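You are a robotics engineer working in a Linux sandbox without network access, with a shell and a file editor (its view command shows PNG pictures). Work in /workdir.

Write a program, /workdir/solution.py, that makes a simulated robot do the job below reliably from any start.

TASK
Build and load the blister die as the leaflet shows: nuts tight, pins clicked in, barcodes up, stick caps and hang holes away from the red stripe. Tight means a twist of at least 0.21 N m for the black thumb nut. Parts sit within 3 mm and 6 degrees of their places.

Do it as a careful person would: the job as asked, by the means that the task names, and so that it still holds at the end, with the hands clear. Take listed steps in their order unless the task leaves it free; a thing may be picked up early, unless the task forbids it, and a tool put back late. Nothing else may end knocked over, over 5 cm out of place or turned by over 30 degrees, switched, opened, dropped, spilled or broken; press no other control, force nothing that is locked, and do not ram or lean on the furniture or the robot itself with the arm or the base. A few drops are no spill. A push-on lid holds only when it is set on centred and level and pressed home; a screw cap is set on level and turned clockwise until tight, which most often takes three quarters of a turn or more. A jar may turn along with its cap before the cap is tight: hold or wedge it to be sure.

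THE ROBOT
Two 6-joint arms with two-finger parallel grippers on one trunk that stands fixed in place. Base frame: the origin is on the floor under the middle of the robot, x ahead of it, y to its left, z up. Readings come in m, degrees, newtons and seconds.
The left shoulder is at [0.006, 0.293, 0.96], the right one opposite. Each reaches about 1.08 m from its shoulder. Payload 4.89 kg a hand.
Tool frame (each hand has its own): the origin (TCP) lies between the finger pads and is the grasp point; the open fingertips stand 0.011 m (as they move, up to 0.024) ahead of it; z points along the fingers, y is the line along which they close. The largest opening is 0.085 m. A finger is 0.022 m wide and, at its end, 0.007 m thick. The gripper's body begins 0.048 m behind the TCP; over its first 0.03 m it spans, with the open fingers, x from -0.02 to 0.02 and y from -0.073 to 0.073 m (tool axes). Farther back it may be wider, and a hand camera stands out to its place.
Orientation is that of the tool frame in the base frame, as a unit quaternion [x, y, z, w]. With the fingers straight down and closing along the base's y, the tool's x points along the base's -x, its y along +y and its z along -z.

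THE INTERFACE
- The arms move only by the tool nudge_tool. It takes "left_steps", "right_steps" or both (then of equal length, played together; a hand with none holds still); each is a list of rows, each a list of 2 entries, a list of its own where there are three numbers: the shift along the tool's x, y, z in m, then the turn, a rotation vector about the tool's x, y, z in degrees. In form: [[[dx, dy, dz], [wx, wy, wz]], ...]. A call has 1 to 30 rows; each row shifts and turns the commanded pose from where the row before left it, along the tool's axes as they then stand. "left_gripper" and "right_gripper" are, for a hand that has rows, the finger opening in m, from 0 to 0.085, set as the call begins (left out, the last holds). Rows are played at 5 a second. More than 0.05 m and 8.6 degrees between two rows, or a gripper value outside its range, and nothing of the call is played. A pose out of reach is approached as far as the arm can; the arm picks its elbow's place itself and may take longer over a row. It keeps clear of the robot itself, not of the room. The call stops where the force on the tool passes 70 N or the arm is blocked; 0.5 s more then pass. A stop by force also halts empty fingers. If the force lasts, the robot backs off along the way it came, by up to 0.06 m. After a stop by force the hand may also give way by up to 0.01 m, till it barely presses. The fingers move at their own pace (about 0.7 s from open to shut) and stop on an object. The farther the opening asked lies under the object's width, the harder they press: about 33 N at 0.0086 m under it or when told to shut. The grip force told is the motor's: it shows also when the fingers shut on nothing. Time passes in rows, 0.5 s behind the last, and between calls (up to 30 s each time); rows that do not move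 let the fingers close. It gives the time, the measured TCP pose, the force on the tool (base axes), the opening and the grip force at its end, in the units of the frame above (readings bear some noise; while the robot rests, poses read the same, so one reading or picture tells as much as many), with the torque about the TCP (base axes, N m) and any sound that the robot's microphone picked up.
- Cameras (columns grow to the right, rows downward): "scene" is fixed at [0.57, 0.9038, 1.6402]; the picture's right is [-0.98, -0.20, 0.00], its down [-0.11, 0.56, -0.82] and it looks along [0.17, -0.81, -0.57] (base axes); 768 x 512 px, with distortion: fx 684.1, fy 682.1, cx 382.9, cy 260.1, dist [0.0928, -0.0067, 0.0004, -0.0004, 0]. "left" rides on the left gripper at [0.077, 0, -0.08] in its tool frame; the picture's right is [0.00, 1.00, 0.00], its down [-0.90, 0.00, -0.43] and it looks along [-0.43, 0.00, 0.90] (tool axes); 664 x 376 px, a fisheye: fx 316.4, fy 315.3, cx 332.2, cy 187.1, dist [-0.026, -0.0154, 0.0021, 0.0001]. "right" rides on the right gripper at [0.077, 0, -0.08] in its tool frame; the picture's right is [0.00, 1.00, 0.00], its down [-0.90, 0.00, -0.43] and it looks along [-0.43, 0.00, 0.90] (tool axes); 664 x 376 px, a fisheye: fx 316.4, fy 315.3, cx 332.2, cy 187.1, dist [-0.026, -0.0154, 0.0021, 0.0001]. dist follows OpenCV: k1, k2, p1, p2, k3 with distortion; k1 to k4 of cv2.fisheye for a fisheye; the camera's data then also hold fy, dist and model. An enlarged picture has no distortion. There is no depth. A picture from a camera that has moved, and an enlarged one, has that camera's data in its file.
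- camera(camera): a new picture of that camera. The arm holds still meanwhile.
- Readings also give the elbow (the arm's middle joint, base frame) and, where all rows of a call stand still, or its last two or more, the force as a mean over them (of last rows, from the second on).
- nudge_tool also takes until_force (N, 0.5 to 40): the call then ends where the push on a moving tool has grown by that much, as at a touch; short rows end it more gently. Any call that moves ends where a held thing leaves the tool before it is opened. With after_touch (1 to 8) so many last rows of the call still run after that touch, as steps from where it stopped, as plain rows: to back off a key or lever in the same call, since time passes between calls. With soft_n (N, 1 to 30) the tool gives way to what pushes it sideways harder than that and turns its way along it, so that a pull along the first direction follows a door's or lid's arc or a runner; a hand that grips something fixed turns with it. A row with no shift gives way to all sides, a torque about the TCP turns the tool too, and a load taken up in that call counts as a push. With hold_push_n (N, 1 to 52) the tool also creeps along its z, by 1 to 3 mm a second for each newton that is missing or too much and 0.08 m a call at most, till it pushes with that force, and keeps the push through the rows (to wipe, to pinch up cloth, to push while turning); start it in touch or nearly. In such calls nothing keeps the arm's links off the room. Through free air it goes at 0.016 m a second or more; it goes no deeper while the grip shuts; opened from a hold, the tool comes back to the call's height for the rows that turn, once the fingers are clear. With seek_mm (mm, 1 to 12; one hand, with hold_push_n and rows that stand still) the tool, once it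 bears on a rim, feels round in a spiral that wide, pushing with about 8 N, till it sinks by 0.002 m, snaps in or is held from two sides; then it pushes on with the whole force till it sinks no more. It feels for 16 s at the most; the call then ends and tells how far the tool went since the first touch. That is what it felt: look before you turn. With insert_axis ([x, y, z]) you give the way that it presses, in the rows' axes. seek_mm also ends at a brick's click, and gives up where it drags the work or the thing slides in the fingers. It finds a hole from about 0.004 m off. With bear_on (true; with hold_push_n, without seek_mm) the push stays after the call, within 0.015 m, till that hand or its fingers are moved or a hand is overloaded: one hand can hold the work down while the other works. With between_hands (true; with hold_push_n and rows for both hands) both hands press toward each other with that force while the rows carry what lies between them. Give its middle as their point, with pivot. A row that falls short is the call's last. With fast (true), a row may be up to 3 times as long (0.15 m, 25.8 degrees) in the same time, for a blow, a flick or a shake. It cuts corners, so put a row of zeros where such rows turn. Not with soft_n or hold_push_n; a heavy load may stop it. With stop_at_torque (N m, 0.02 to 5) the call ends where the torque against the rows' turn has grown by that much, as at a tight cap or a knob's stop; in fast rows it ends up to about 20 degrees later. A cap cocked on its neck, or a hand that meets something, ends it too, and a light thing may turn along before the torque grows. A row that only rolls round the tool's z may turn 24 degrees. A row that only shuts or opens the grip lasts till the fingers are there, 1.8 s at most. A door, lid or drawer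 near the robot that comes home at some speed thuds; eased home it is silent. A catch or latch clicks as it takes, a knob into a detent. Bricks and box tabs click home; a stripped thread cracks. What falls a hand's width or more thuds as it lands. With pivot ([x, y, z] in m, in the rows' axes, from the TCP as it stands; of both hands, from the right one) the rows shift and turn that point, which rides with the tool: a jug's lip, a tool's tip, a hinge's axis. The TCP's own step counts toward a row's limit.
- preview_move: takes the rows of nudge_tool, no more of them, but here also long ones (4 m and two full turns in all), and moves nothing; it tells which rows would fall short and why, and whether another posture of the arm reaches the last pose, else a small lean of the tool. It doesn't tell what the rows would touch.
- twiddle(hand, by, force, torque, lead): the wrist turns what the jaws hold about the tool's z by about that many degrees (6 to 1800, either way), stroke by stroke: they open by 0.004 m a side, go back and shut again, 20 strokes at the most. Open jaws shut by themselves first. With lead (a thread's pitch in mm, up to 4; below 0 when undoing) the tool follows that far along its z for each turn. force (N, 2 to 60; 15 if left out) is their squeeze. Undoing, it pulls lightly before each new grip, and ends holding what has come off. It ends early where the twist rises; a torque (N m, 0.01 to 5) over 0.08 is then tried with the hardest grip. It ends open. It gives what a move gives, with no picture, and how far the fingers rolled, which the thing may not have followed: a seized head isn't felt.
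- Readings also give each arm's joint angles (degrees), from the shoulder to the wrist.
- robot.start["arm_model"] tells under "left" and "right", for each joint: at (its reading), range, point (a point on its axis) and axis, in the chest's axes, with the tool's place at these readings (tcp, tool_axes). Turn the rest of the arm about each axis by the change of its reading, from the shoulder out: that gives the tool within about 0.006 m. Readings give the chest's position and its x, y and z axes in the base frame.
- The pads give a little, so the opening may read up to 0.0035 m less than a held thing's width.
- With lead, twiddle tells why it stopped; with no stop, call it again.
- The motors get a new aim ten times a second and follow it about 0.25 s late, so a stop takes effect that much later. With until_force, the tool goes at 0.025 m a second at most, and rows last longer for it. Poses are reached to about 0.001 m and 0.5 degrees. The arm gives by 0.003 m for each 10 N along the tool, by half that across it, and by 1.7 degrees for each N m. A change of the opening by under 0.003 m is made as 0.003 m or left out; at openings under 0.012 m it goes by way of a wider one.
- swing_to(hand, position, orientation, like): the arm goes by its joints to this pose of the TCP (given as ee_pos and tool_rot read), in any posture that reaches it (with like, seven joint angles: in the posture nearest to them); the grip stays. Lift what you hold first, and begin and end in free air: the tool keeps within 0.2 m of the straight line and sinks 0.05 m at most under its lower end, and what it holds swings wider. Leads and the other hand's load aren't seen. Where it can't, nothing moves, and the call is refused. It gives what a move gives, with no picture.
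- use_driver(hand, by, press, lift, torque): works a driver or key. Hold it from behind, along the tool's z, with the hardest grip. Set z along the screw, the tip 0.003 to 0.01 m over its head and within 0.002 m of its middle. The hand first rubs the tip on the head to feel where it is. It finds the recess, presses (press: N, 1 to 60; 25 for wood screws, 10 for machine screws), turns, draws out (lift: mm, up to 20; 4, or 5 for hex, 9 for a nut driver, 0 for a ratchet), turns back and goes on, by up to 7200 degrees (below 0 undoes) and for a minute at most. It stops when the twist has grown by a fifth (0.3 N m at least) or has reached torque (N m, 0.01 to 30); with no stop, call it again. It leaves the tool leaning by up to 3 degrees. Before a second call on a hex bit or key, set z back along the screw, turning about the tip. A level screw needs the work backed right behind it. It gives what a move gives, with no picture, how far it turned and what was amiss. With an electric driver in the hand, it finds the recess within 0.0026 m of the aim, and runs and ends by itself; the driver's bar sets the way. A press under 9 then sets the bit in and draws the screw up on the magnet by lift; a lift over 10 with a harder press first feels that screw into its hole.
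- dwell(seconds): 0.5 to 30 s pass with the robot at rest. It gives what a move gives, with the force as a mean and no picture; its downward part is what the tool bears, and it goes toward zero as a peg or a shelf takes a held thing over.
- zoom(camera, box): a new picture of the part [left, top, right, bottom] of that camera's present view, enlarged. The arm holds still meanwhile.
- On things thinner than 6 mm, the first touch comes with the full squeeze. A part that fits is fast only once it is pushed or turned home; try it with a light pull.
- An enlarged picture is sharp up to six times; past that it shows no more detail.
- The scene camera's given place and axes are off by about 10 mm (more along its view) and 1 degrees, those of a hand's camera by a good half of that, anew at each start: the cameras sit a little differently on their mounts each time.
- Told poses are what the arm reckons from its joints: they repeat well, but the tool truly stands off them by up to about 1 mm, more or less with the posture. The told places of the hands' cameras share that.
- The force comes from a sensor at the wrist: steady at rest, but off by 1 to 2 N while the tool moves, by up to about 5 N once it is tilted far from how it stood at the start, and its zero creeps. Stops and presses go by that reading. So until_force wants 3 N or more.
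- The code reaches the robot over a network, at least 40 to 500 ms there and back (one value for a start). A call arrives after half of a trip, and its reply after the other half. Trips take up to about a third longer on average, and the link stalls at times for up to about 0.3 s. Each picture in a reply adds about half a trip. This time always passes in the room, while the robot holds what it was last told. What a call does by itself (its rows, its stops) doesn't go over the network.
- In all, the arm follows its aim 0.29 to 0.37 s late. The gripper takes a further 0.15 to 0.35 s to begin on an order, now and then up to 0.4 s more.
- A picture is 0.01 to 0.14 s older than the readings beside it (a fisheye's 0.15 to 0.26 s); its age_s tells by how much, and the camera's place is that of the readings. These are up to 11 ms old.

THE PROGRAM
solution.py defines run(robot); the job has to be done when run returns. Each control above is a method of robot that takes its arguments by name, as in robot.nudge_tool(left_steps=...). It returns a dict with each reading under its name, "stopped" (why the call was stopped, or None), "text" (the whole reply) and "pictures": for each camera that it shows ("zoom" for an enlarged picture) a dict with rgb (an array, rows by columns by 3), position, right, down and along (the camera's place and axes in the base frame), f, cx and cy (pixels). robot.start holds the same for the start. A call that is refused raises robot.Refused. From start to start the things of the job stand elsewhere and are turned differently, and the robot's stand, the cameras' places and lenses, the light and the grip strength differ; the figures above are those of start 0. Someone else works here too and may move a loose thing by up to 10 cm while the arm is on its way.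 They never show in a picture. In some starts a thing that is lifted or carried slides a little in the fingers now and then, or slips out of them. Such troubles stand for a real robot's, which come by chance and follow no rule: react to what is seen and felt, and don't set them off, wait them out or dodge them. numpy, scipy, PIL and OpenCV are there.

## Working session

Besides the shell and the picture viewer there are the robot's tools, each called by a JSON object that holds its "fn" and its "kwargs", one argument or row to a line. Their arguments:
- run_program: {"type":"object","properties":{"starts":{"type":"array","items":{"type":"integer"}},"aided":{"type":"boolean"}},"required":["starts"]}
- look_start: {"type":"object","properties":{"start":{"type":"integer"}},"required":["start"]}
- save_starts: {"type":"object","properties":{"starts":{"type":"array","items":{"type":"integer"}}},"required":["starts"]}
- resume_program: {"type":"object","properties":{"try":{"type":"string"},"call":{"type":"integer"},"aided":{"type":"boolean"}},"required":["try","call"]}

Start 0 reads:
time: 0.0
left_ee_pos: [0.5571, 0.0655, 1.0635]
left_tool_rot: [-0.001, 1.0, 0.0, 0.0]
left_wrist_force: [0.0, 0.0, 0.0]
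left_ft_torque: [0.0, 0.0, 0.0]
left_grip_width: 0.0853
left_finger_force: 0.0
left_joint angles: [22.8, 14.9, 0.0, 84.7, 99.6, 90.0, 22.9]
left_elbow: [0.158, 0.3707, 1.3712]
right_ee_pos: [0.5097, -0.4439, 1.0004]
right_tool_rot: [-0.001, 1.0, 0.0, 0.0]
right_wrist_force: [0.0, 0.0, 0.0]
right_ft_torque: [0.0, 0.0, 0.0]
right_grip_width: 0.0853
right_finger_force: 0.0
right_joint angles: [-20.4, -4.8, 0.0, 115.9, 111.0, 90.0, -20.4]
right_elbow: [0.029, -0.401, 1.3831]
chest position: [-0.0, -0.0, 0.9599]
chest axes: [[1.0, 0.0, 0.0], [0.0, 1.0, 0.0], [0.0, 0.0, 1.0]]
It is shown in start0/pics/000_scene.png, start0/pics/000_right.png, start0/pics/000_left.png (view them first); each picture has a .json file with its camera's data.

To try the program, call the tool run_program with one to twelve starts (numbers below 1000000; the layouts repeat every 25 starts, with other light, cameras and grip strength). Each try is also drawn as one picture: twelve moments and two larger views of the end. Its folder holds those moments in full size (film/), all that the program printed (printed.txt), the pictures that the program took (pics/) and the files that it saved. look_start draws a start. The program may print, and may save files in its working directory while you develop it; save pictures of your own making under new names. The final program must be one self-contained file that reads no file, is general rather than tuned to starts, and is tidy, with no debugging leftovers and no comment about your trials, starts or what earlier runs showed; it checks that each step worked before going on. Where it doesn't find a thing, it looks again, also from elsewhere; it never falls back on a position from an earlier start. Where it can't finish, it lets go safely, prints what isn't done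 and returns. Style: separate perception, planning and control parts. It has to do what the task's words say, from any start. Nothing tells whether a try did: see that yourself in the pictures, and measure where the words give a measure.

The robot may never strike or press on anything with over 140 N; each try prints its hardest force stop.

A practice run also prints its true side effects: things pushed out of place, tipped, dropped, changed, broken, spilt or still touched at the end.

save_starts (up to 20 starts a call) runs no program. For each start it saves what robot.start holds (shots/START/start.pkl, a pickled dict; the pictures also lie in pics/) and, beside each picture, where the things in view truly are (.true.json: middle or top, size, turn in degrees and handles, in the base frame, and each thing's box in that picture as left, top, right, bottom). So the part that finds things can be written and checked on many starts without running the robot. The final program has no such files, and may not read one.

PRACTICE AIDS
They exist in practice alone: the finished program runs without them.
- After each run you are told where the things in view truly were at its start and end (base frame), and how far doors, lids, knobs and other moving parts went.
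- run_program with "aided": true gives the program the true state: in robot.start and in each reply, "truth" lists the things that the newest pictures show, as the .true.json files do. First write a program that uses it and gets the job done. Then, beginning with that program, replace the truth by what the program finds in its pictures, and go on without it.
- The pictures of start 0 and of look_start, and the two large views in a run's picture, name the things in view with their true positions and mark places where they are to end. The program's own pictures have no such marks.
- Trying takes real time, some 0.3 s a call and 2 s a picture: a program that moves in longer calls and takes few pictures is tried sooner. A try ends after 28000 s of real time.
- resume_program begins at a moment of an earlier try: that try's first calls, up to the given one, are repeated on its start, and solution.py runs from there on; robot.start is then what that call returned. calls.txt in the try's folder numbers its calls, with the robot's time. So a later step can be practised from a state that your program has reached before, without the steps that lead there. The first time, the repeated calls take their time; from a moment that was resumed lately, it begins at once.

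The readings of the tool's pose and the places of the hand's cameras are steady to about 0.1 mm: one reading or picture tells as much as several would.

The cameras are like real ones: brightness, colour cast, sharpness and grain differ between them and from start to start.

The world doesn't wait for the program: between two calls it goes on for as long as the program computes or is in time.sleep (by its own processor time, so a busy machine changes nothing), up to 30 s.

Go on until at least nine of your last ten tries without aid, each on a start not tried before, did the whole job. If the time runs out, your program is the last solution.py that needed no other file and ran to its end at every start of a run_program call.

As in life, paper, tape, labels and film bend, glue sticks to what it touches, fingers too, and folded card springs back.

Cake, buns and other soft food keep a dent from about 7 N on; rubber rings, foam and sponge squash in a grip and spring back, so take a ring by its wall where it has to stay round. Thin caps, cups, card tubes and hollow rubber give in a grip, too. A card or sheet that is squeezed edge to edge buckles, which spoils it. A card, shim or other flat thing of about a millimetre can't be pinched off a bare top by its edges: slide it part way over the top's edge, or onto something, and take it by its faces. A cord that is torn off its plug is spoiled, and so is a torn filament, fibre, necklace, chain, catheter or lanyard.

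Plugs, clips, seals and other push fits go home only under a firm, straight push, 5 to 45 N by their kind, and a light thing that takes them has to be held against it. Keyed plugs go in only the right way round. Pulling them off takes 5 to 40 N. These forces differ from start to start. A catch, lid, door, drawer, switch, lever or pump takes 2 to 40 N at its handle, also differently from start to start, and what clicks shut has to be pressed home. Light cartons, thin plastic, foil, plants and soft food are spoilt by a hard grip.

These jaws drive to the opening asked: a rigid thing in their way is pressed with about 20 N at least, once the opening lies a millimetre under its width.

```bash
cd /workdir; ls -laR . | head -50; cat start0/pics/*.json; nproc; free -g; python3 -c "import cv2, scipy, numpy; print(cv2.__version__, scipy.__version__, numpy.__version__)"
```

```text
.:
total 16
drwxr-xr-x  4 agent agent 4096 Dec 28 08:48 .
drwxr-xr-x 22 root  root  4096 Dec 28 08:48 ..
drwxr-xr-x  2 agent agent 4096 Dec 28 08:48 pics
drwxr-xr-x  3 agent agent 4096 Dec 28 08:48 start0

./pics:
total 8
drwxr-xr-x 2 agent agent 4096 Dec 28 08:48 .
drwxr-xr-x 4 agent agent 4096 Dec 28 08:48 ..

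./start0:
total 12
drwxr-xr-x 3 agent agent 4096 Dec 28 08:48 .
drwxr-xr-x 4 agent agent 4096 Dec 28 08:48 ..
drwxr-xr-x 2 agent agent 4096 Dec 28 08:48 pics

./start0/pics:
total 1316
drwxr-xr-x 2 agent agent   4096 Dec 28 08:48 .
drwxr-xr-x 3 agent agent   4096 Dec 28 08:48 ..
-rw-r--r-- 1 agent agent    271 Jan  1  1970 000_left.json
-rw-r--r-- 1 agent agent 335080 Jan  1  1970 000_left.png
-rw-r--r-- 1 agent agent    270 Jan  1  1970 000_right.json
-rw-r--r-- 1 agent agent 356369 Jan  1  1970 000_right.png
-rw-r--r-- 1 agent agent    274 Jan  1  1970 000_scene.json
-rw-r--r-- 1 agent agent 627423 Jan  1  1970 000_scene.png
{"position": [0.4805, 0.0652, 1.1429], "right": [-0.0035, 1.0, 0.0013], "down": [0.9023, 0.0026, 0.4311], "along": [0.4311, 0.0027, -0.9023], "f": 316.4, "cx": 332.2, "cy": 187.1, "fy": 315.3, "dist": [-0.026, -0.0154, 0.0021, 0.0001], "model": "fisheye", "age_s": 0.237}{"position": [0.4332, -0.4437, 1.0802], "right": [-0.003, 1.0, 0.0008], "down": [0.9024, 0.0023, 0.4309], "along": [0.4309, 0.002, -0.9024], "f": 316.4, "cx": 332.2, "cy": 187.1, "fy": 315.3, "dist": [-0.026, -0.0154, 0.0021, 0.0001], "model": "fisheye", "age_s": 0.181}{"position": [0.57, 0.9038, 1.6402], "right": [-0.9796, -0.201, 0.0], "down": [-0.1145, 0.5582, -0.8218], "along": [0.1651, -0.805, -0.5698], "f": 684.1, "cx": 382.9, "cy": 260.1, "fy": 682.1, "dist": [0.0928, -0.0067, 0.0004, -0.0004, 0], "model": "radial", "age_s": 0.101}2
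               total        used        free      shared  buff/cache   available
Mem:               3           0           3           0           0           3
Swap:              0           0           0
4.12.0 1.16.1 2.3.5
```

View /workdir/start0/pics/000_scene.png

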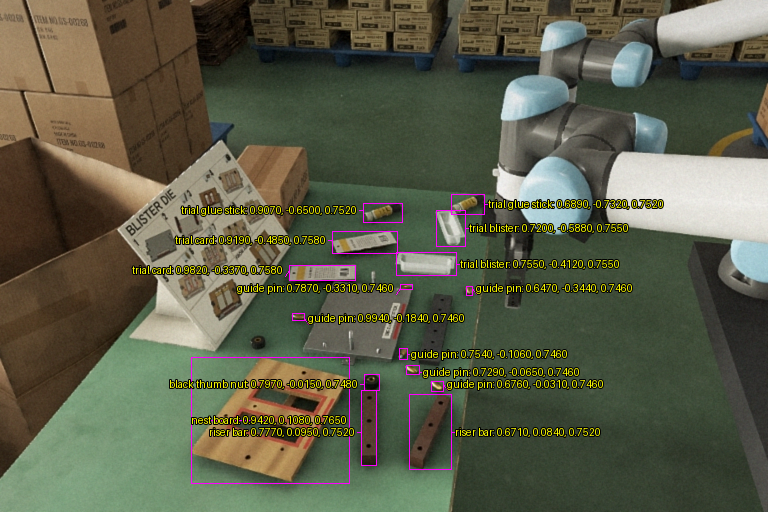

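View /workdir/start0/pics/000_left.png

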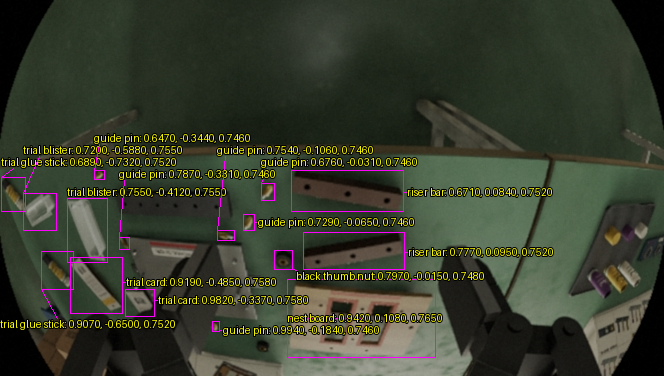

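View /workdir/start0/pics/000_right.png

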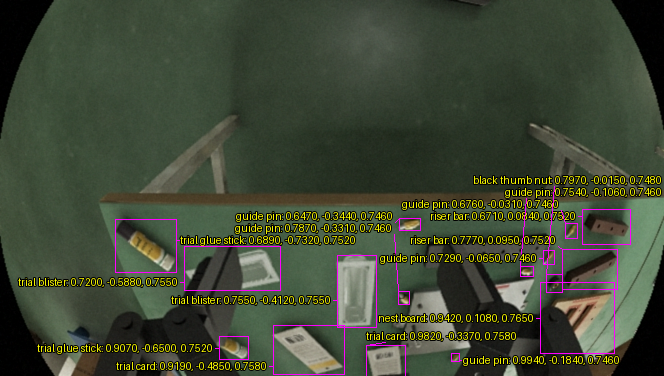

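{"fn": "save_starts", "kwargs": {
  "starts": [0,1,2,3,4,5,6,7,8,9,10,11,12,13,14,15,16,17,18,19]
}}

```text
shots/0: start.pkl, pics/000_scene.true.json, pics/000_right.true.json, pics/000_left.true.json
shots/1: start.pkl, pics/000_scene.true.json, pics/000_right.true.json, pics/000_left.true.json
shots/2: start.pkl, pics/000_scene.true.json, pics/000_right.true.json, pics/000_left.true.json
shots/3: start.pkl, pics/000_scene.true.json, pics/000_right.true.json, pics/000_left.true.json
shots/4: start.pkl, pics/000_scene.true.json, pics/000_right.true.json, pics/000_left.true.json
shots/5: start.pkl, pics/000_scene.true.json, pics/000_right.true.json, pics/000_left.true.json
shots/6: start.pkl, pics/000_scene.true.json, pics/000_right.true.json, pics/000_left.true.json
shots/7: start.pkl, pics/000_scene.true.json, pics/000_right.true.json, pics/000_left.true.json
shots/8: start.pkl, pics/000_scene.true.json, pics/000_right.true.json, pics/000_left.true.json
shots/9: start.pkl, pics/000_scene.true.json, pics/000_right.true.json, pics/000_left.true.json
shots/10: start.pkl, pics/000_scene.true.json, pics/000_right.true.json, pics/000_left.true.json
shots/11: start.pkl, pics/000_scene.true.json, pics/000_right.true.json, pics/000_left.true.json
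shots/12: start.pkl, pics/000_scene.true.json, pics/000_right.true.json, pics/000_left.true.json
shots/13: start.pkl, pics/000_scene.true.json, pics/000_right.true.json, pics/000_left.true.json
shots/14: start.pkl, pics/000_scene.true.json, pics/000_right.true.json, pics/000_left.true.json
shots/15: start.pkl, pics/000_scene.true.json, pics/000_right.true.json, pics/000_left.true.json
shots/16: start.pkl, pics/000_scene.true.json, pics/000_right.true.json, pics/000_left.true.json
shots/17: start.pkl, pics/000_scene.true.json, pics/000_right.true.json, pics/000_left.true.json
shots/18: start.pkl, pics/000_scene.true.json, pics/000_right.true.json, pics/000_left.true.json
shots/19: start.pkl, pics/000_scene.true.json, pics/000_right.true.json, pics/000_left.true.json
```

```bash
cd /workdir; ls -R shots | head -40; cat shots/0/pics/*.true.json 2>/dev/null| head -200
```

```text
shots:
0
1
10
11
12
13
14
15
16
17
18
19
2
3
4
5
6
7
8
9

shots/0:
pics
start.pkl

shots/0/pics:
000_left.json
000_left.png
000_left.true.json
000_right.json
000_right.png
000_right.true.json
000_scene.json
000_scene.png
000_scene.true.json

shots/1:
pics
start.pkl
{"time_s": 0.0, "things": [{"name": "nest board", "centre": [0.942, 0.108, 0.765], "size": [0.236, 0.18, 0.01], "yaw": -98.0, "tilt": 0, "foot_top_z": [0.76, 0.77], "box": [287, 279, 435, 357]}, {"name": "riser bar", "centre": [0.671, 0.084, 0.752], "size": [0.024, 0.15, 0.024], "yaw": -11.0, "tilt": 0, "foot_top_z": [0.74, 0.764], "box": [291, 170, 403, 211]}, {"name": "trial blister", "centre": [0.755, -0.412, 0.755], "size": [0.05, 0.134, 0.031], "yaw": -88.0, "tilt": 0, "foot_top_z": [0.74, 0.771], "box": [67, 198, 107, 262]}, {"name": "trial glue stick", "centre": [0.689, -0.732, 0.752], "size": [0.024, 0.105, 0.024], "yaw": 140.0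, "tilt": 0, "foot_top_z": [0.74, 0.764], "box": [1, 177, 25, 211]}, {"name": "trial card", "centre": [0.982, -0.337, 0.758], "size": [0.058, 0.15, 0.001], "yaw": -78.0, "tilt": 0, "foot_top_z": [0.758, 0.759], "box": [125, 289, 154, 316]}, {"name": "riser bar", "centre": [0.777, 0.095, 0.752], "size": [0.024, 0.15, 0.024], "yaw": -168.0, "tilt": 0, "foot_top_z": [0.74, 0.764], "box": [303, 232, 404, 269]}, {"name": "trial blister", "centre": [0.72, -0.588, 0.755], "size": [0.05, 0.134, 0.031], "yaw": 18.0, "tilt": 0, "foot_top_z": [0.74, 0.771], "box": [23, 193, 56, 230]}, {"name": "trial glue stick", "centre": [0.907, -0.65, 0.752], "size": [0.024, 0.105, 0.024], "yaw": 134.0, "tilt": 0, "foot_top_z": [0.74, 0.764], "box": [41, 251, 73, 289]}, {"name": "trial card", "centre": [0.919, -0.485, 0.758], "size": [0.058, 0.15, 0.001], "yaw": -62.0, "tilt": 0, "foot_top_z": [0.758, 0.759], "box": [70, 257, 122, 313]}, {"name": "guide pin", "centre": [0.676, -0.031, 0.746], "size": [0.012, 0.012, 0.027], "yaw": 145.0, "tilt": 90, "foot_top_z": [0.74, 0.752], "box": [261, 183, 274, 200]}, {"name": "guide pin", "centre": [0.787, -0.331, 0.746], "size": [0.012, 0.012, 0.027], "yaw": 34.0, "tilt": 90, "foot_top_z": [0.74, 0.752], "box": [119, 237, 129, 249]}, {"name": "guide pin", "centre": [0.647, -0.344, 0.746], "size": [0.012, 0.012, 0.027], "yaw": 108.0, "tilt": 90, "foot_top_z": [0.74, 0.752], "box": [94, 170, 104, 179]}, {"name": "guide pin", "centre": [0.754, -0.106, 0.746], "size": [0.012, 0.012, 0.027], "yaw": -105.0, "tilt": 90, "foot_top_z": [0.74, 0.752], "box": [217, 230, 234, 240]}, {"name": "guide pin", "centre": [0.729, -0.065, 0.746], "size": [0.012, 0.012, 0.027], "yaw": 152.0, "tilt": 90, "foot_top_z": [0.74, 0.752], "box": [243, 214, 254, 230]}, {"name": "guide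 pin", "centre": [0.994, -0.184, 0.746], "size": [0.012, 0.012, 0.027], "yaw": 170.0, "tilt": 90, "foot_top_z": [0.74, 0.752], "box": [212, 321, 219, 331]}, {"name": "black thumb nut", "centre": [0.797, -0.015, 0.748], "size": [0.028, 0.028, 0.016], "yaw": 172.0, "tilt": 0, "foot_top_z": [0.74, 0.756], "box": [274, 250, 292, 269]}]}{"time_s": 0.0, "things": [{"name": "nest board", "centre": [0.942, 0.108, 0.765], "size": [0.236, 0.18, 0.01], "yaw": -98.0, "tilt": 0, "foot_top_z": [0.76, 0.77], "box": [540, 282, 614, 353]}, {"name": "riser bar", "centre": [0.671, 0.084, 0.752], "size": [0.024, 0.15, 0.024], "yaw": -11.0, "tilt": 0, "foot_top_z": [0.74, 0.764], "box": [582, 209, 630, 244]}, {"name": "trial blister", "centre": [0.755, -0.412, 0.755], "size": [0.05, 0.134, 0.031], "yaw": -88.0, "tilt": 0, "foot_top_z": [0.74, 0.771], "box": [337, 255, 376, 327]}, {"name": "trial glue stick", "centre": [0.689, -0.732, 0.752], "size": [0.024, 0.105, 0.024], "yaw": 140.0, "tilt": 0, "foot_top_z": [0.74, 0.764], "box": [115, 219, 176, 272]}, {"name": "trial card", "centre": [0.982, -0.337, 0.758], "size": [0.058, 0.15, 0.001], "yaw": -78.0, "tilt": 0, "foot_top_z": [0.758, 0.759], "box": [366, 345, 405, 377]}, {"name": "riser bar", "centre": [0.777, 0.095, 0.752], "size": [0.024, 0.15, 0.024], "yaw": -168.0, "tilt": 0, "foot_top_z": [0.74, 0.764], "box": [562, 249, 617, 289]}, {"name": "trial blister", "centre": [0.72, -0.588, 0.755], "size": [0.05, 0.134, 0.031], "yaw": 18.0, "tilt": 0, "foot_top_z": [0.74, 0.771], "box": [184, 246, 280, 290]}, {"name": "trial glue stick", "centre": [0.907, -0.65, 0.752], "size": [0.024, 0.105, 0.024], "yaw": 134.0, "tilt": 0, "foot_top_z": [0.74, 0.764], "box": [219, 336, 248, 359]}, {"name": "trial card", "centre": [0.919, -0.485, 0.758], "size":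 [0.058, 0.15, 0.001], "yaw": -62.0, "tilt": 0, "foot_top_z": [0.758, 0.759], "box": [273, 325, 344, 374]}, {"name": "guide pin", "centre": [0.676, -0.031, 0.746], "size": [0.012, 0.012, 0.027], "yaw": 145.0, "tilt": 90, "foot_top_z": [0.74, 0.752], "box": [565, 223, 577, 238]}, {"name": "guide pin", "centre": [0.787, -0.331, 0.746], "size": [0.012, 0.012, 0.027], "yaw": 34.0, "tilt": 90, "foot_top_z": [0.74, 0.752], "box": [398, 291, 409, 304]}, {"name": "guide pin", "centre": [0.647, -0.344, 0.746], "size": [0.012, 0.012, 0.027], "yaw": 108.0, "tilt": 90, "foot_top_z": [0.74, 0.752], "box": [399, 218, 420, 230]}, {"name": "guide pin", "centre": [0.754, -0.106, 0.746], "size": [0.012, 0.012, 0.027], "yaw": -105.0, "tilt": 90, "foot_top_z": [0.74, 0.752], "box": [520, 266, 533, 276]}, {"name": "guide pin", "centre": [0.729, -0.065, 0.746], "size": [0.012, 0.012, 0.027], "yaw": 152.0, "tilt": 90, "foot_top_z": [0.74, 0.752], "box": [543, 250, 554, 264]}, {"name": "guide pin", "centre": [0.994, -0.184, 0.746], "size": [0.012, 0.012, 0.027], "yaw": 170.0, "tilt": 90, "foot_top_z": [0.74, 0.752], "box": [451, 353, 459, 361]}, {"name": "black thumb nut", "centre": [0.797, -0.015, 0.748], "size": [0.028, 0.028, 0.016], "yaw": 172.0, "tilt": 0, "foot_top_z": [0.74, 0.756], "box": [546, 274, 562, 292]}]}{"time_s": 0.0, "things": [{"name": "nest board", "centre": [0.942, 0.108, 0.765], "size": [0.236, 0.18, 0.01], "yaw": -98.0, "tilt": 0, "foot_top_z": [0.76, 0.77], "box": [191, 357, 349, 483]}, {"name": "riser bar", "centre": [0.671, 0.084, 0.752], "size": [0.024, 0.15, 0.024], "yaw": -11.0, "tilt": 0, "foot_top_z": [0.74, 0.764], "box": [409, 394, 451, 469]}, {"name": "trial blister", "centre": [0.755, -0.412, 0.755], "size": [0.05, 0.134, 0.031], "yaw": -88.0, "tilt": 0, "foot_top_z":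 [0.74, 0.771], "box": [396, 252, 456, 275]}, {"name": "trial glue stick", "centre": [0.689, -0.732, 0.752], "size": [0.024, 0.105, 0.024], "yaw": 140.0, "tilt": 0, "foot_top_z": [0.74, 0.764], "box": [451, 194, 484, 214]}, {"name": "trial card", "centre": [0.982, -0.337, 0.758], "size": [0.058, 0.15, 0.001], "yaw": -78.0, "tilt": 0, "foot_top_z": [0.758, 0.759], "box": [289, 265, 355, 280]}, {"name": "riser bar", "centre": [0.777, 0.095, 0.752], "size": [0.024, 0.15, 0.024], "yaw": -168.0, "tilt": 0, "foot_top_z": [0.74, 0.764], "box": [361, 390, 376, 465]}, {"name": "trial blister", "centre": [0.72, -0.588, 0.755], "size": [0.05, 0.134, 0.031], "yaw": 18.0, "tilt": 0, "foot_top_z": [0.74, 0.771], "box": [436, 210, 465, 246]}, {"name": "trial glue stick", "centre": [0.907, -0.65, 0.752], "size": [0.024, 0.105, 0.024], "yaw": 134.0, "tilt": 0, "foot_top_z": [0.74, 0.764], "box": [363, 203, 402, 222]}, {"name": "trial card", "centre": [0.919, -0.485, 0.758], "size": [0.058, 0.15, 0.001], "yaw": -62.0, "tilt": 0, "foot_top_z": [0.758, 0.759], "box": [332, 231, 397, 253]}, {"name": "guide pin", "centre": [0.676, -0.031, 0.746], "size": [0.012, 0.012, 0.027], "yaw": 145.0, "tilt": 90, "foot_top_z": [0.74, 0.752], "box": [431, 381, 443, 391]}, {"name": "guide pin", "centre": [0.787, -0.331, 0.746], "size": [0.012, 0.012, 0.027], "yaw": 34.0, "tilt": 90, "foot_top_z": [0.74, 0.752], "box": [400, 284, 412, 289]}, {"name": "guide pin", "centre": [0.647, -0.344, 0.746], "size": [0.012, 0.012, 0.027], "yaw": 108.0, "tilt": 90, "foot_top_z": [0.74, 0.752], "box": [466, 286, 472, 295]}, {"name": "guide pin", "centre": [0.754, -0.106, 0.746], "size": [0.012, 0.012, 0.027], "yaw": -105.0, "tilt": 90, "foot_top_z": [0.74, 0.752], "box": [399, 348, 407, 359]}, {"name": "guide pin", "centre":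 [0.729, -0.065, 0.746], "size": [0.012, 0.012, 0.027], "yaw": 152.0, "tilt": 90, "foot_top_z": [0.74, 0.752], "box": [406, 365, 419, 374]}, {"name": "guide pin", "centre": [0.994, -0.184, 0.746], "size": [0.012, 0.012, 0.027], "yaw": 170.0, "tilt": 90, "foot_top_z": [0.74, 0.752], "box": [292, 313, 304, 320]}, {"name": "black thumb nut", "centre": [0.797, -0.015, 0.748], "size": [0.028, 0.028, 0.016], "yaw": 172.0, "tilt": 0, "foot_top_z": [0.74, 0.756], "box": [364, 374, 379, 390]}]}
```

{"fn": "save_starts", "kwargs": {
  "starts": [20,21,22,23,24]
}}

```text
shots/20: start.pkl, pics/000_scene.true.json, pics/000_right.true.json, pics/000_left.true.json
shots/21: start.pkl, pics/000_scene.true.json, pics/000_right.true.json, pics/000_left.true.json
shots/22: start.pkl, pics/000_scene.true.json, pics/000_right.true.json, pics/000_left.true.json
shots/23: start.pkl, pics/000_scene.true.json, pics/000_right.true.json, pics/000_left.true.json
shots/24: start.pkl, pics/000_scene.true.json, pics/000_right.true.json, pics/000_left.true.json
```

```bash
cd /workdir; python3 -c "
import pickle
s=pickle.load(open('shots/0/start.pkl','rb'))
for k,v in s.items():
    if k=='pictures':
        for c,p in v.items():
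            print(c,{a:(b if a!='rgb' else b.shape) for a,b in p.items()})
    else: print(k,':',v)
"
```

```text
stopped : None
text : time: 0.0
left_ee_pos: [0.5571, 0.0655, 1.0635]
left_tool_rot: [-0.001, 1.0, 0.0, 0.0]
left_wrist_force: [0.0, 0.0, 0.0]
left_ft_torque: [0.0, 0.0, 0.0]
left_grip_width: 0.0853
left_finger_force: 0.0
left_joint angles: [22.8, 14.9, 0.0, 84.7, 99.6, 90.0, 22.9]
left_elbow: [0.158, 0.3707, 1.3712]
right_ee_pos: [0.5097, -0.4439, 1.0004]
right_tool_rot: [-0.001, 1.0, 0.0, 0.0]
right_wrist_force: [0.0, 0.0, 0.0]
right_ft_torque: [0.0, 0.0, 0.0]
right_grip_width: 0.0853
right_finger_force: 0.0
right_joint angles: [-20.4, -4.8, 0.0, 115.9, 111.0, 90.0, -20.4]
right_elbow: [0.029, -0.401, 1.3831]
chest position: [-0.0, -0.0, 0.9599]
chest axes: [[1.0, 0.0, 0.0], [0.0, 1.0, 0.0], [0.0, 0.0, 1.0]]
time : 0.0
left_ee_pos : [0.5571, 0.0655, 1.0635]
left_tool_rot : [-0.001, 1.0, 0.0, 0.0]
left_wrist_force : [0.0, 0.0, 0.0]
left_ft_torque : [0.0, 0.0, 0.0]
left_grip_width : 0.0853
left_finger_force : 0.0
left_joint angles : [22.8, 14.9, 0.0, 84.7, 99.6, 90.0, 22.9]
left_elbow : [0.158, 0.3707, 1.3712]
right_ee_pos : [0.5097, -0.4439, 1.0004]
right_tool_rot : [-0.001, 1.0, 0.0, 0.0]
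right_wrist_force : [0.0, 0.0, 0.0]
right_ft_torque : [0.0, 0.0, 0.0]
right_grip_width : 0.0853
right_finger_force : 0.0
right_joint angles : [-20.4, -4.8, 0.0, 115.9, 111.0, 90.0, -20.4]
right_elbow : [0.029, -0.401, 1.3831]
chest position : [-0.0, -0.0, 0.9599]
chest axes : [[1.0, 0.0, 0.0], [0.0, 1.0, 0.0], [0.0, 0.0, 1.0]]
scene {'position': array([0.57  , 0.9038, 1.6402]), 'right': array([-0.9796, -0.201 ,  0.    ]), 'down': array([-0.1145,  0.5582, -0.8218]), 'along': array([ 0.1651, -0.805 , -0.5698]), 'f': 684.1, 'cx': 382.9, 'cy': 260.1, 'fy': 682.1, 'dist': array([ 0.0928, -0.0067,  0.0004, -0.0004,  0.    ]), 'model': 'radial', 'age_s': 0.101, 'rgb': (512, 768, 3)}
right {'position': array([ 0.4332, -0.4437,  1.0802]), 'right': array([-3.e-03,  1.e+00,  8.e-04]), 'down': array([0.9024, 0.0023, 0.4309]), 'along': array([ 0.4309,  0.002 , -0.9024]), 'f': 316.4, 'cx': 332.2, 'cy': 187.1, 'fy': 315.3, 'dist': array([-0.026 , -0.0154,  0.0021,  0.0001]), 'model': 'fisheye', 'age_s': 0.181, 'rgb': (376, 664, 3)}
left {'position': array([0.4805, 0.0652, 1.1429]), 'right': array([-0.0035,  1.    ,  0.0013]), 'down': array([0.9023, 0.0026, 0.4311]), 'along': array([ 0.4311,  0.0027, -0.9023]), 'f': 316.4, 'cx': 332.2, 'cy': 187.1, 'fy': 315.3, 'dist': array([-0.026 , -0.0154,  0.0021,  0.0001]), 'model': 'fisheye', 'age_s': 0.237, 'rgb': (376, 664, 3)}
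arm_model : {'left': {'at': [22.83, 14.9, 0.0, 84.69, 99.59, 90.03, 22.92], 'range': [[-170.0, 170.0], [-95.0, 112.0], [0.0, 0.0], [2.0, 164.0], [-66.0, 273.0], [-170.0, 170.0], [-175.0, 175.0]], 'point': [[0.06, 0.42, 0.0], [0.0064, 0.2928, 0.0], [0.0064, 0.2928, 0.0], [0.158, 0.3711, 0.4107], [0.5143, 0.2211, 0.3454], [0.465, 0.1041, 0.3454], [0.5571, 0.0653, 0.2454]], 'axis': [[0.0, 0.0, -1.0], [0.3881, 0.9216, 0.0], [0.0, 0.0, 0.0], [0.3881, 0.9216, 0.0], [-0.3881, -0.9216, 0.0], [0.9216, -0.3881, 0.0], [-0.0002, -0.0006, 1.0]], 'slides': [False, False, False, False, False, False, False], 'tcp': [0.5572, 0.0654, 0.1033], 'tool_axes': [[-1.0, -0.0015, -0.0002], [-0.0015, 1.0, 0.0006], [0.0002, 0.0006, -1.0]]}, 'right': {'at': [-20.35, -4.82, 0.0, 115.9, 111.05, 89.99, -20.41], 'range': [[-170.0, 170.0], [-95.0, 112.0], [0.0, 0.0], [2.0, 164.0], [-66.0, 273.0], [-170.0, 170.0], [-175.0, 175.0]], 'point': [[0.06, -0.42, 0.0], [0.108, -0.2906, 0.0], [0.108, -0.2906, 0.0], [0.029, -0.401, 0.4235], [0.3719, -0.5282, 0.2825], [0.4161, -0.4092, 0.2825], [0.5098, -0.4439, 0.1825]], 'axis': [[0.0, 0.0, 1.0], [0.3478, 0.9376, 0.0], [0.0, 0.0, 0.0], [0.3478, 0.9376, 0.0], [-0.3478, -0.9376, 0.0], [-0.9376, 0.3478, 0.0005], [-0.0004, 0.0003, -1.0]], 'slides': [False, False, False, False, False, False, False], 'tcp': [0.5097, -0.4439, 0.0404], 'tool_axes': [[-1.0, -0.001, 0.0004], [-0.001, 1.0, 0.0003], [-0.0004, 0.0003, -1.0]]}}
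```

View /workdir/shots/0/pics/000_scene.png

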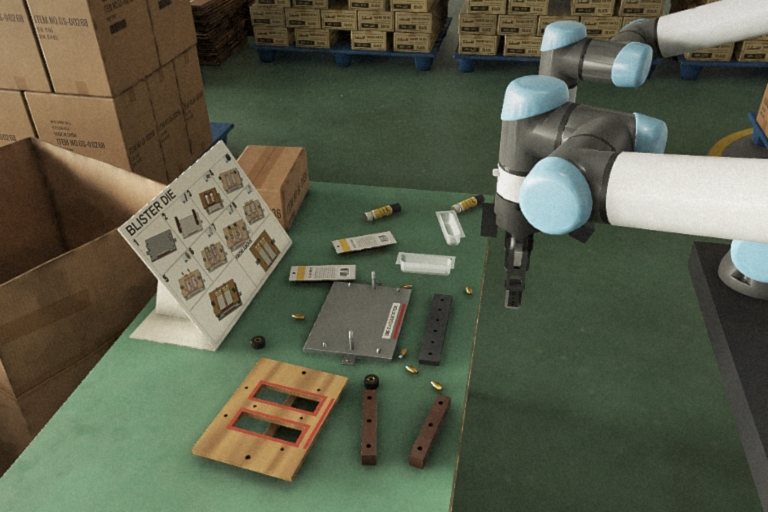

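```bash
cd /workdir; cat > solution.py <<'EOF'
import numpy as np
def run(robot):
    for box in ([110,130,310,360],[120,140,240,260],[170,160,295,290],[150,230,280,350],[290,260,480,390],[180,340,360,490],[350,340,470,480],[280,190,490,290]):
        r=robot.zoom(camera="scene", box=box)
        p=r["pictures"]["zoom"]
        print({k:(v if k!='rgb' else v.shape) for k,v in p.items()})
        print(r["text"])
EOF
```

```text
(no output)
```

{"fn": "run_program", "kwargs": {
  "starts": [0],
  "aided": true
}}

```text
start 0: the program ran to its end; ended at 4 s after 8 calls; force stops 0; side effects: none; picture: runs/003_start0/film.png
truly, at the start (base frame, m): nest board middle [0.942, 0.108, 0.765], turned -98.0 degrees; riser bar middle [0.671, 0.084, 0.752], turned -11.0 degrees; trial blister middle [0.755, -0.412, 0.755], turned -88.0 degrees; trial glue stick middle [0.689, -0.732, 0.752], turned 140.0 degrees; trial card middle [0.982, -0.337, 0.758], turned -78.0 degrees; riser bar middle [0.777, 0.095, 0.752], turned -168.0 degrees; trial blister middle [0.72, -0.588, 0.755], turned 18.0 degrees; trial glue stick middle [0.907, -0.65, 0.752], turned 134.0 degrees; trial card middle [0.919, -0.485, 0.758], turned -62.0 degrees; guide pin middle [0.676, -0.031, 0.746], turned 145.0 degrees; guide pin middle [0.787, -0.331, 0.746], turned 34.0 degrees; guide pin middle [0.647, -0.344, 0.746], turned 108.0 degrees; guide pin middle [0.754, -0.106, 0.746], turned -105.0 degrees; guide pin middle [0.729, -0.065, 0.746], turned 152.0 degrees; guide pin middle [0.994, -0.184, 0.746], turned 170.0 degrees; black thumb nut middle [0.797, -0.015, 0.748], turned 172.0 degrees
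truly, at the end (base frame, m): nest board middle [0.942, 0.108, 0.765], turned -98.0 degrees; riser bar middle [0.671, 0.084, 0.752], turned -11.0 degrees; trial blister middle [0.755, -0.412, 0.755], turned -88.0 degrees; trial glue stick middle [0.689, -0.732, 0.752], turned 140.0 degrees; trial card middle [0.982, -0.337, 0.758], turned -78.0 degrees; riser bar middle [0.777, 0.095, 0.752], turned -168.0 degrees; trial blister middle [0.72, -0.588, 0.755], turned 18.0 degrees; trial glue stick middle [0.907, -0.65, 0.752], turned 134.0 degrees; trial card middle [0.919, -0.485, 0.758], turned -62.0 degrees; guide pin middle [0.676, -0.031, 0.746], turned 145.0 degrees; guide pin middle [0.787, -0.331, 0.746], turned 34.0 degrees; guide pin middle [0.647, -0.344, 0.746], turned 108.0 degrees; guide pin middle [0.754, -0.106, 0.746], turned -105.0 degrees; guide pin middle [0.729, -0.065, 0.746], turned 152.0 degrees; guide pin middle [0.994, -0.184, 0.746], turned 170.0 degrees; black thumb nut middle [0.797, -0.015, 0.748], turned 172.0 degrees
{'position': array([0.57  , 0.9038, 1.6402]), 'right': array([-0.9796, -0.201 ,  0.    ]), 'down': array([-0.1145,  0.5582, -0.8218]), 'along': array([ 0.1651, -0.805 , -0.5698]), 'f': 1524.1, 'cx': 764.4, 'cy': 289.4, 'age_s': 0.091, 'rgb': (512, 768, 3)}
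2.23 times; it has an f, cx and cy of its own
{'position': array([0.57  , 0.9038, 1.6402]), 'right': array([-0.9796, -0.201 ,  0.    ]), 'down': array([-0.1145,  0.5582, -0.8218]), 'along': array([ 0.1651, -0.805 , -0.5698]), 'f': 2928.5, 'cx': 1242.9, 'cy': 512.2, 'age_s': 0.098, 'rgb': (512, 768, 3)}
4.28 times; it has an f, cx and cy of its own
{'position': array([0.57  , 0.9038, 1.6402]), 'right': array([-0.9796, -0.201 ,  0.    ]), 'down': array([-0.1145,  0.5582, -0.8218]), 'along': array([ 0.1651, -0.805 , -0.5698]), 'f': 2695.1, 'cx': 971.9, 'cy': 394.0, 'age_s': 0.095, 'rgb': (512, 768, 3)}
3.94 times; it has an f, cx and cy of its own
{'position': array([0.57  , 0.9038, 1.6402]), 'right': array([-0.9796, -0.201 ,  0.    ]), 'down': array([-0.1145,  0.5582, -0.8218]), 'along': array([ 0.1651, -0.805 , -0.5698]), 'f': 2920.6, 'cx': 1094.5, 'cy': 128.4, 'age_s': 0.102, 'rgb': (512, 768, 3)}
4.27 times; it has an f, cx and cy of its own
{'position': array([0.57  , 0.9038, 1.6402]), 'right': array([-0.9796, -0.201 ,  0.    ]), 'down': array([-0.1145,  0.5582, -0.8218]), 'along': array([ 0.1651, -0.805 , -0.5698]), 'f': 2696.8, 'cx': 375.6, 'cy': 0.2, 'age_s': 0.109, 'rgb': (512, 768, 3)}
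3.94 times; it has an f, cx and cy of its own
{'position': array([0.57  , 0.9038, 1.6402]), 'right': array([-0.9796, -0.201 ,  0.    ]), 'down': array([-0.1145,  0.5582, -0.8218]), 'along': array([ 0.1651, -0.805 , -0.5698]), 'f': 2354.9, 'cx': 768.7, 'cy': -273.4, 'age_s': 0.115, 'rgb': (512, 768, 3)}
3.44 times; it has an f, cx and cy of its own
{'position': array([0.57  , 0.9038, 1.6402]), 'right': array([-0.9796, -0.201 ,  0.    ]), 'down': array([-0.1145,  0.5582, -0.8218]), 'along': array([ 0.1651, -0.805 , -0.5698]), 'f': 2528.2, 'cx': 284.0, 'cy': -295.3, 'age_s': 0.112, 'rgb': (512, 768, 3)}
3.70 times; it has an f, cx and cy of its own
{'position': array([0.57  , 0.9038, 1.6402]), 'right': array([-0.9796, -0.201 ,  0.    ]), 'down': array([-0.1145,  0.5582, -0.8218]), 'along': array([ 0.1651, -0.805 , -0.5698]), 'f': 2506.7, 'cx': 376.2, 'cy': 329.7, 'age_s': 0.109, 'rgb': (512, 768, 3)}
3.66 times; it has an f, cx and cy of its own
```

```bash
cd /workdir; ls -R runs/003_start0; cat runs/003_start0/calls.txt
```

```text
runs/003_start0:
calls.txt
film
film.png
pics
printed.txt
solution.py

runs/003_start0/film:
00_0s.png
01_0s.png
02_0s.png
03_0s.png
04_0s.png
05_0s.png
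06_4s.png
07_4s.png
08_4s.png
09_4s.png
10_4s.png
11_4s.png

runs/003_start0/pics:
000_left.json
000_left.png
000_right.json
000_right.png
000_scene.json
000_scene.png
001_zoom.json
001_zoom.png
002_zoom.json
002_zoom.png
003_zoom.json
003_zoom.png
004_zoom.json
004_zoom.png
005_zoom.json
005_zoom.png
006_zoom.json
006_zoom.png
007_zoom.json
007_zoom.png
008_zoom.json
008_zoom.png
1 0.2 s zoom
2 0.6 s zoom
3 1.1 s zoom
4 1.5 s zoom
5 1.9 s zoom
6 2.4 s zoom
7 2.8 s zoom
8 3.2 s zoom
```

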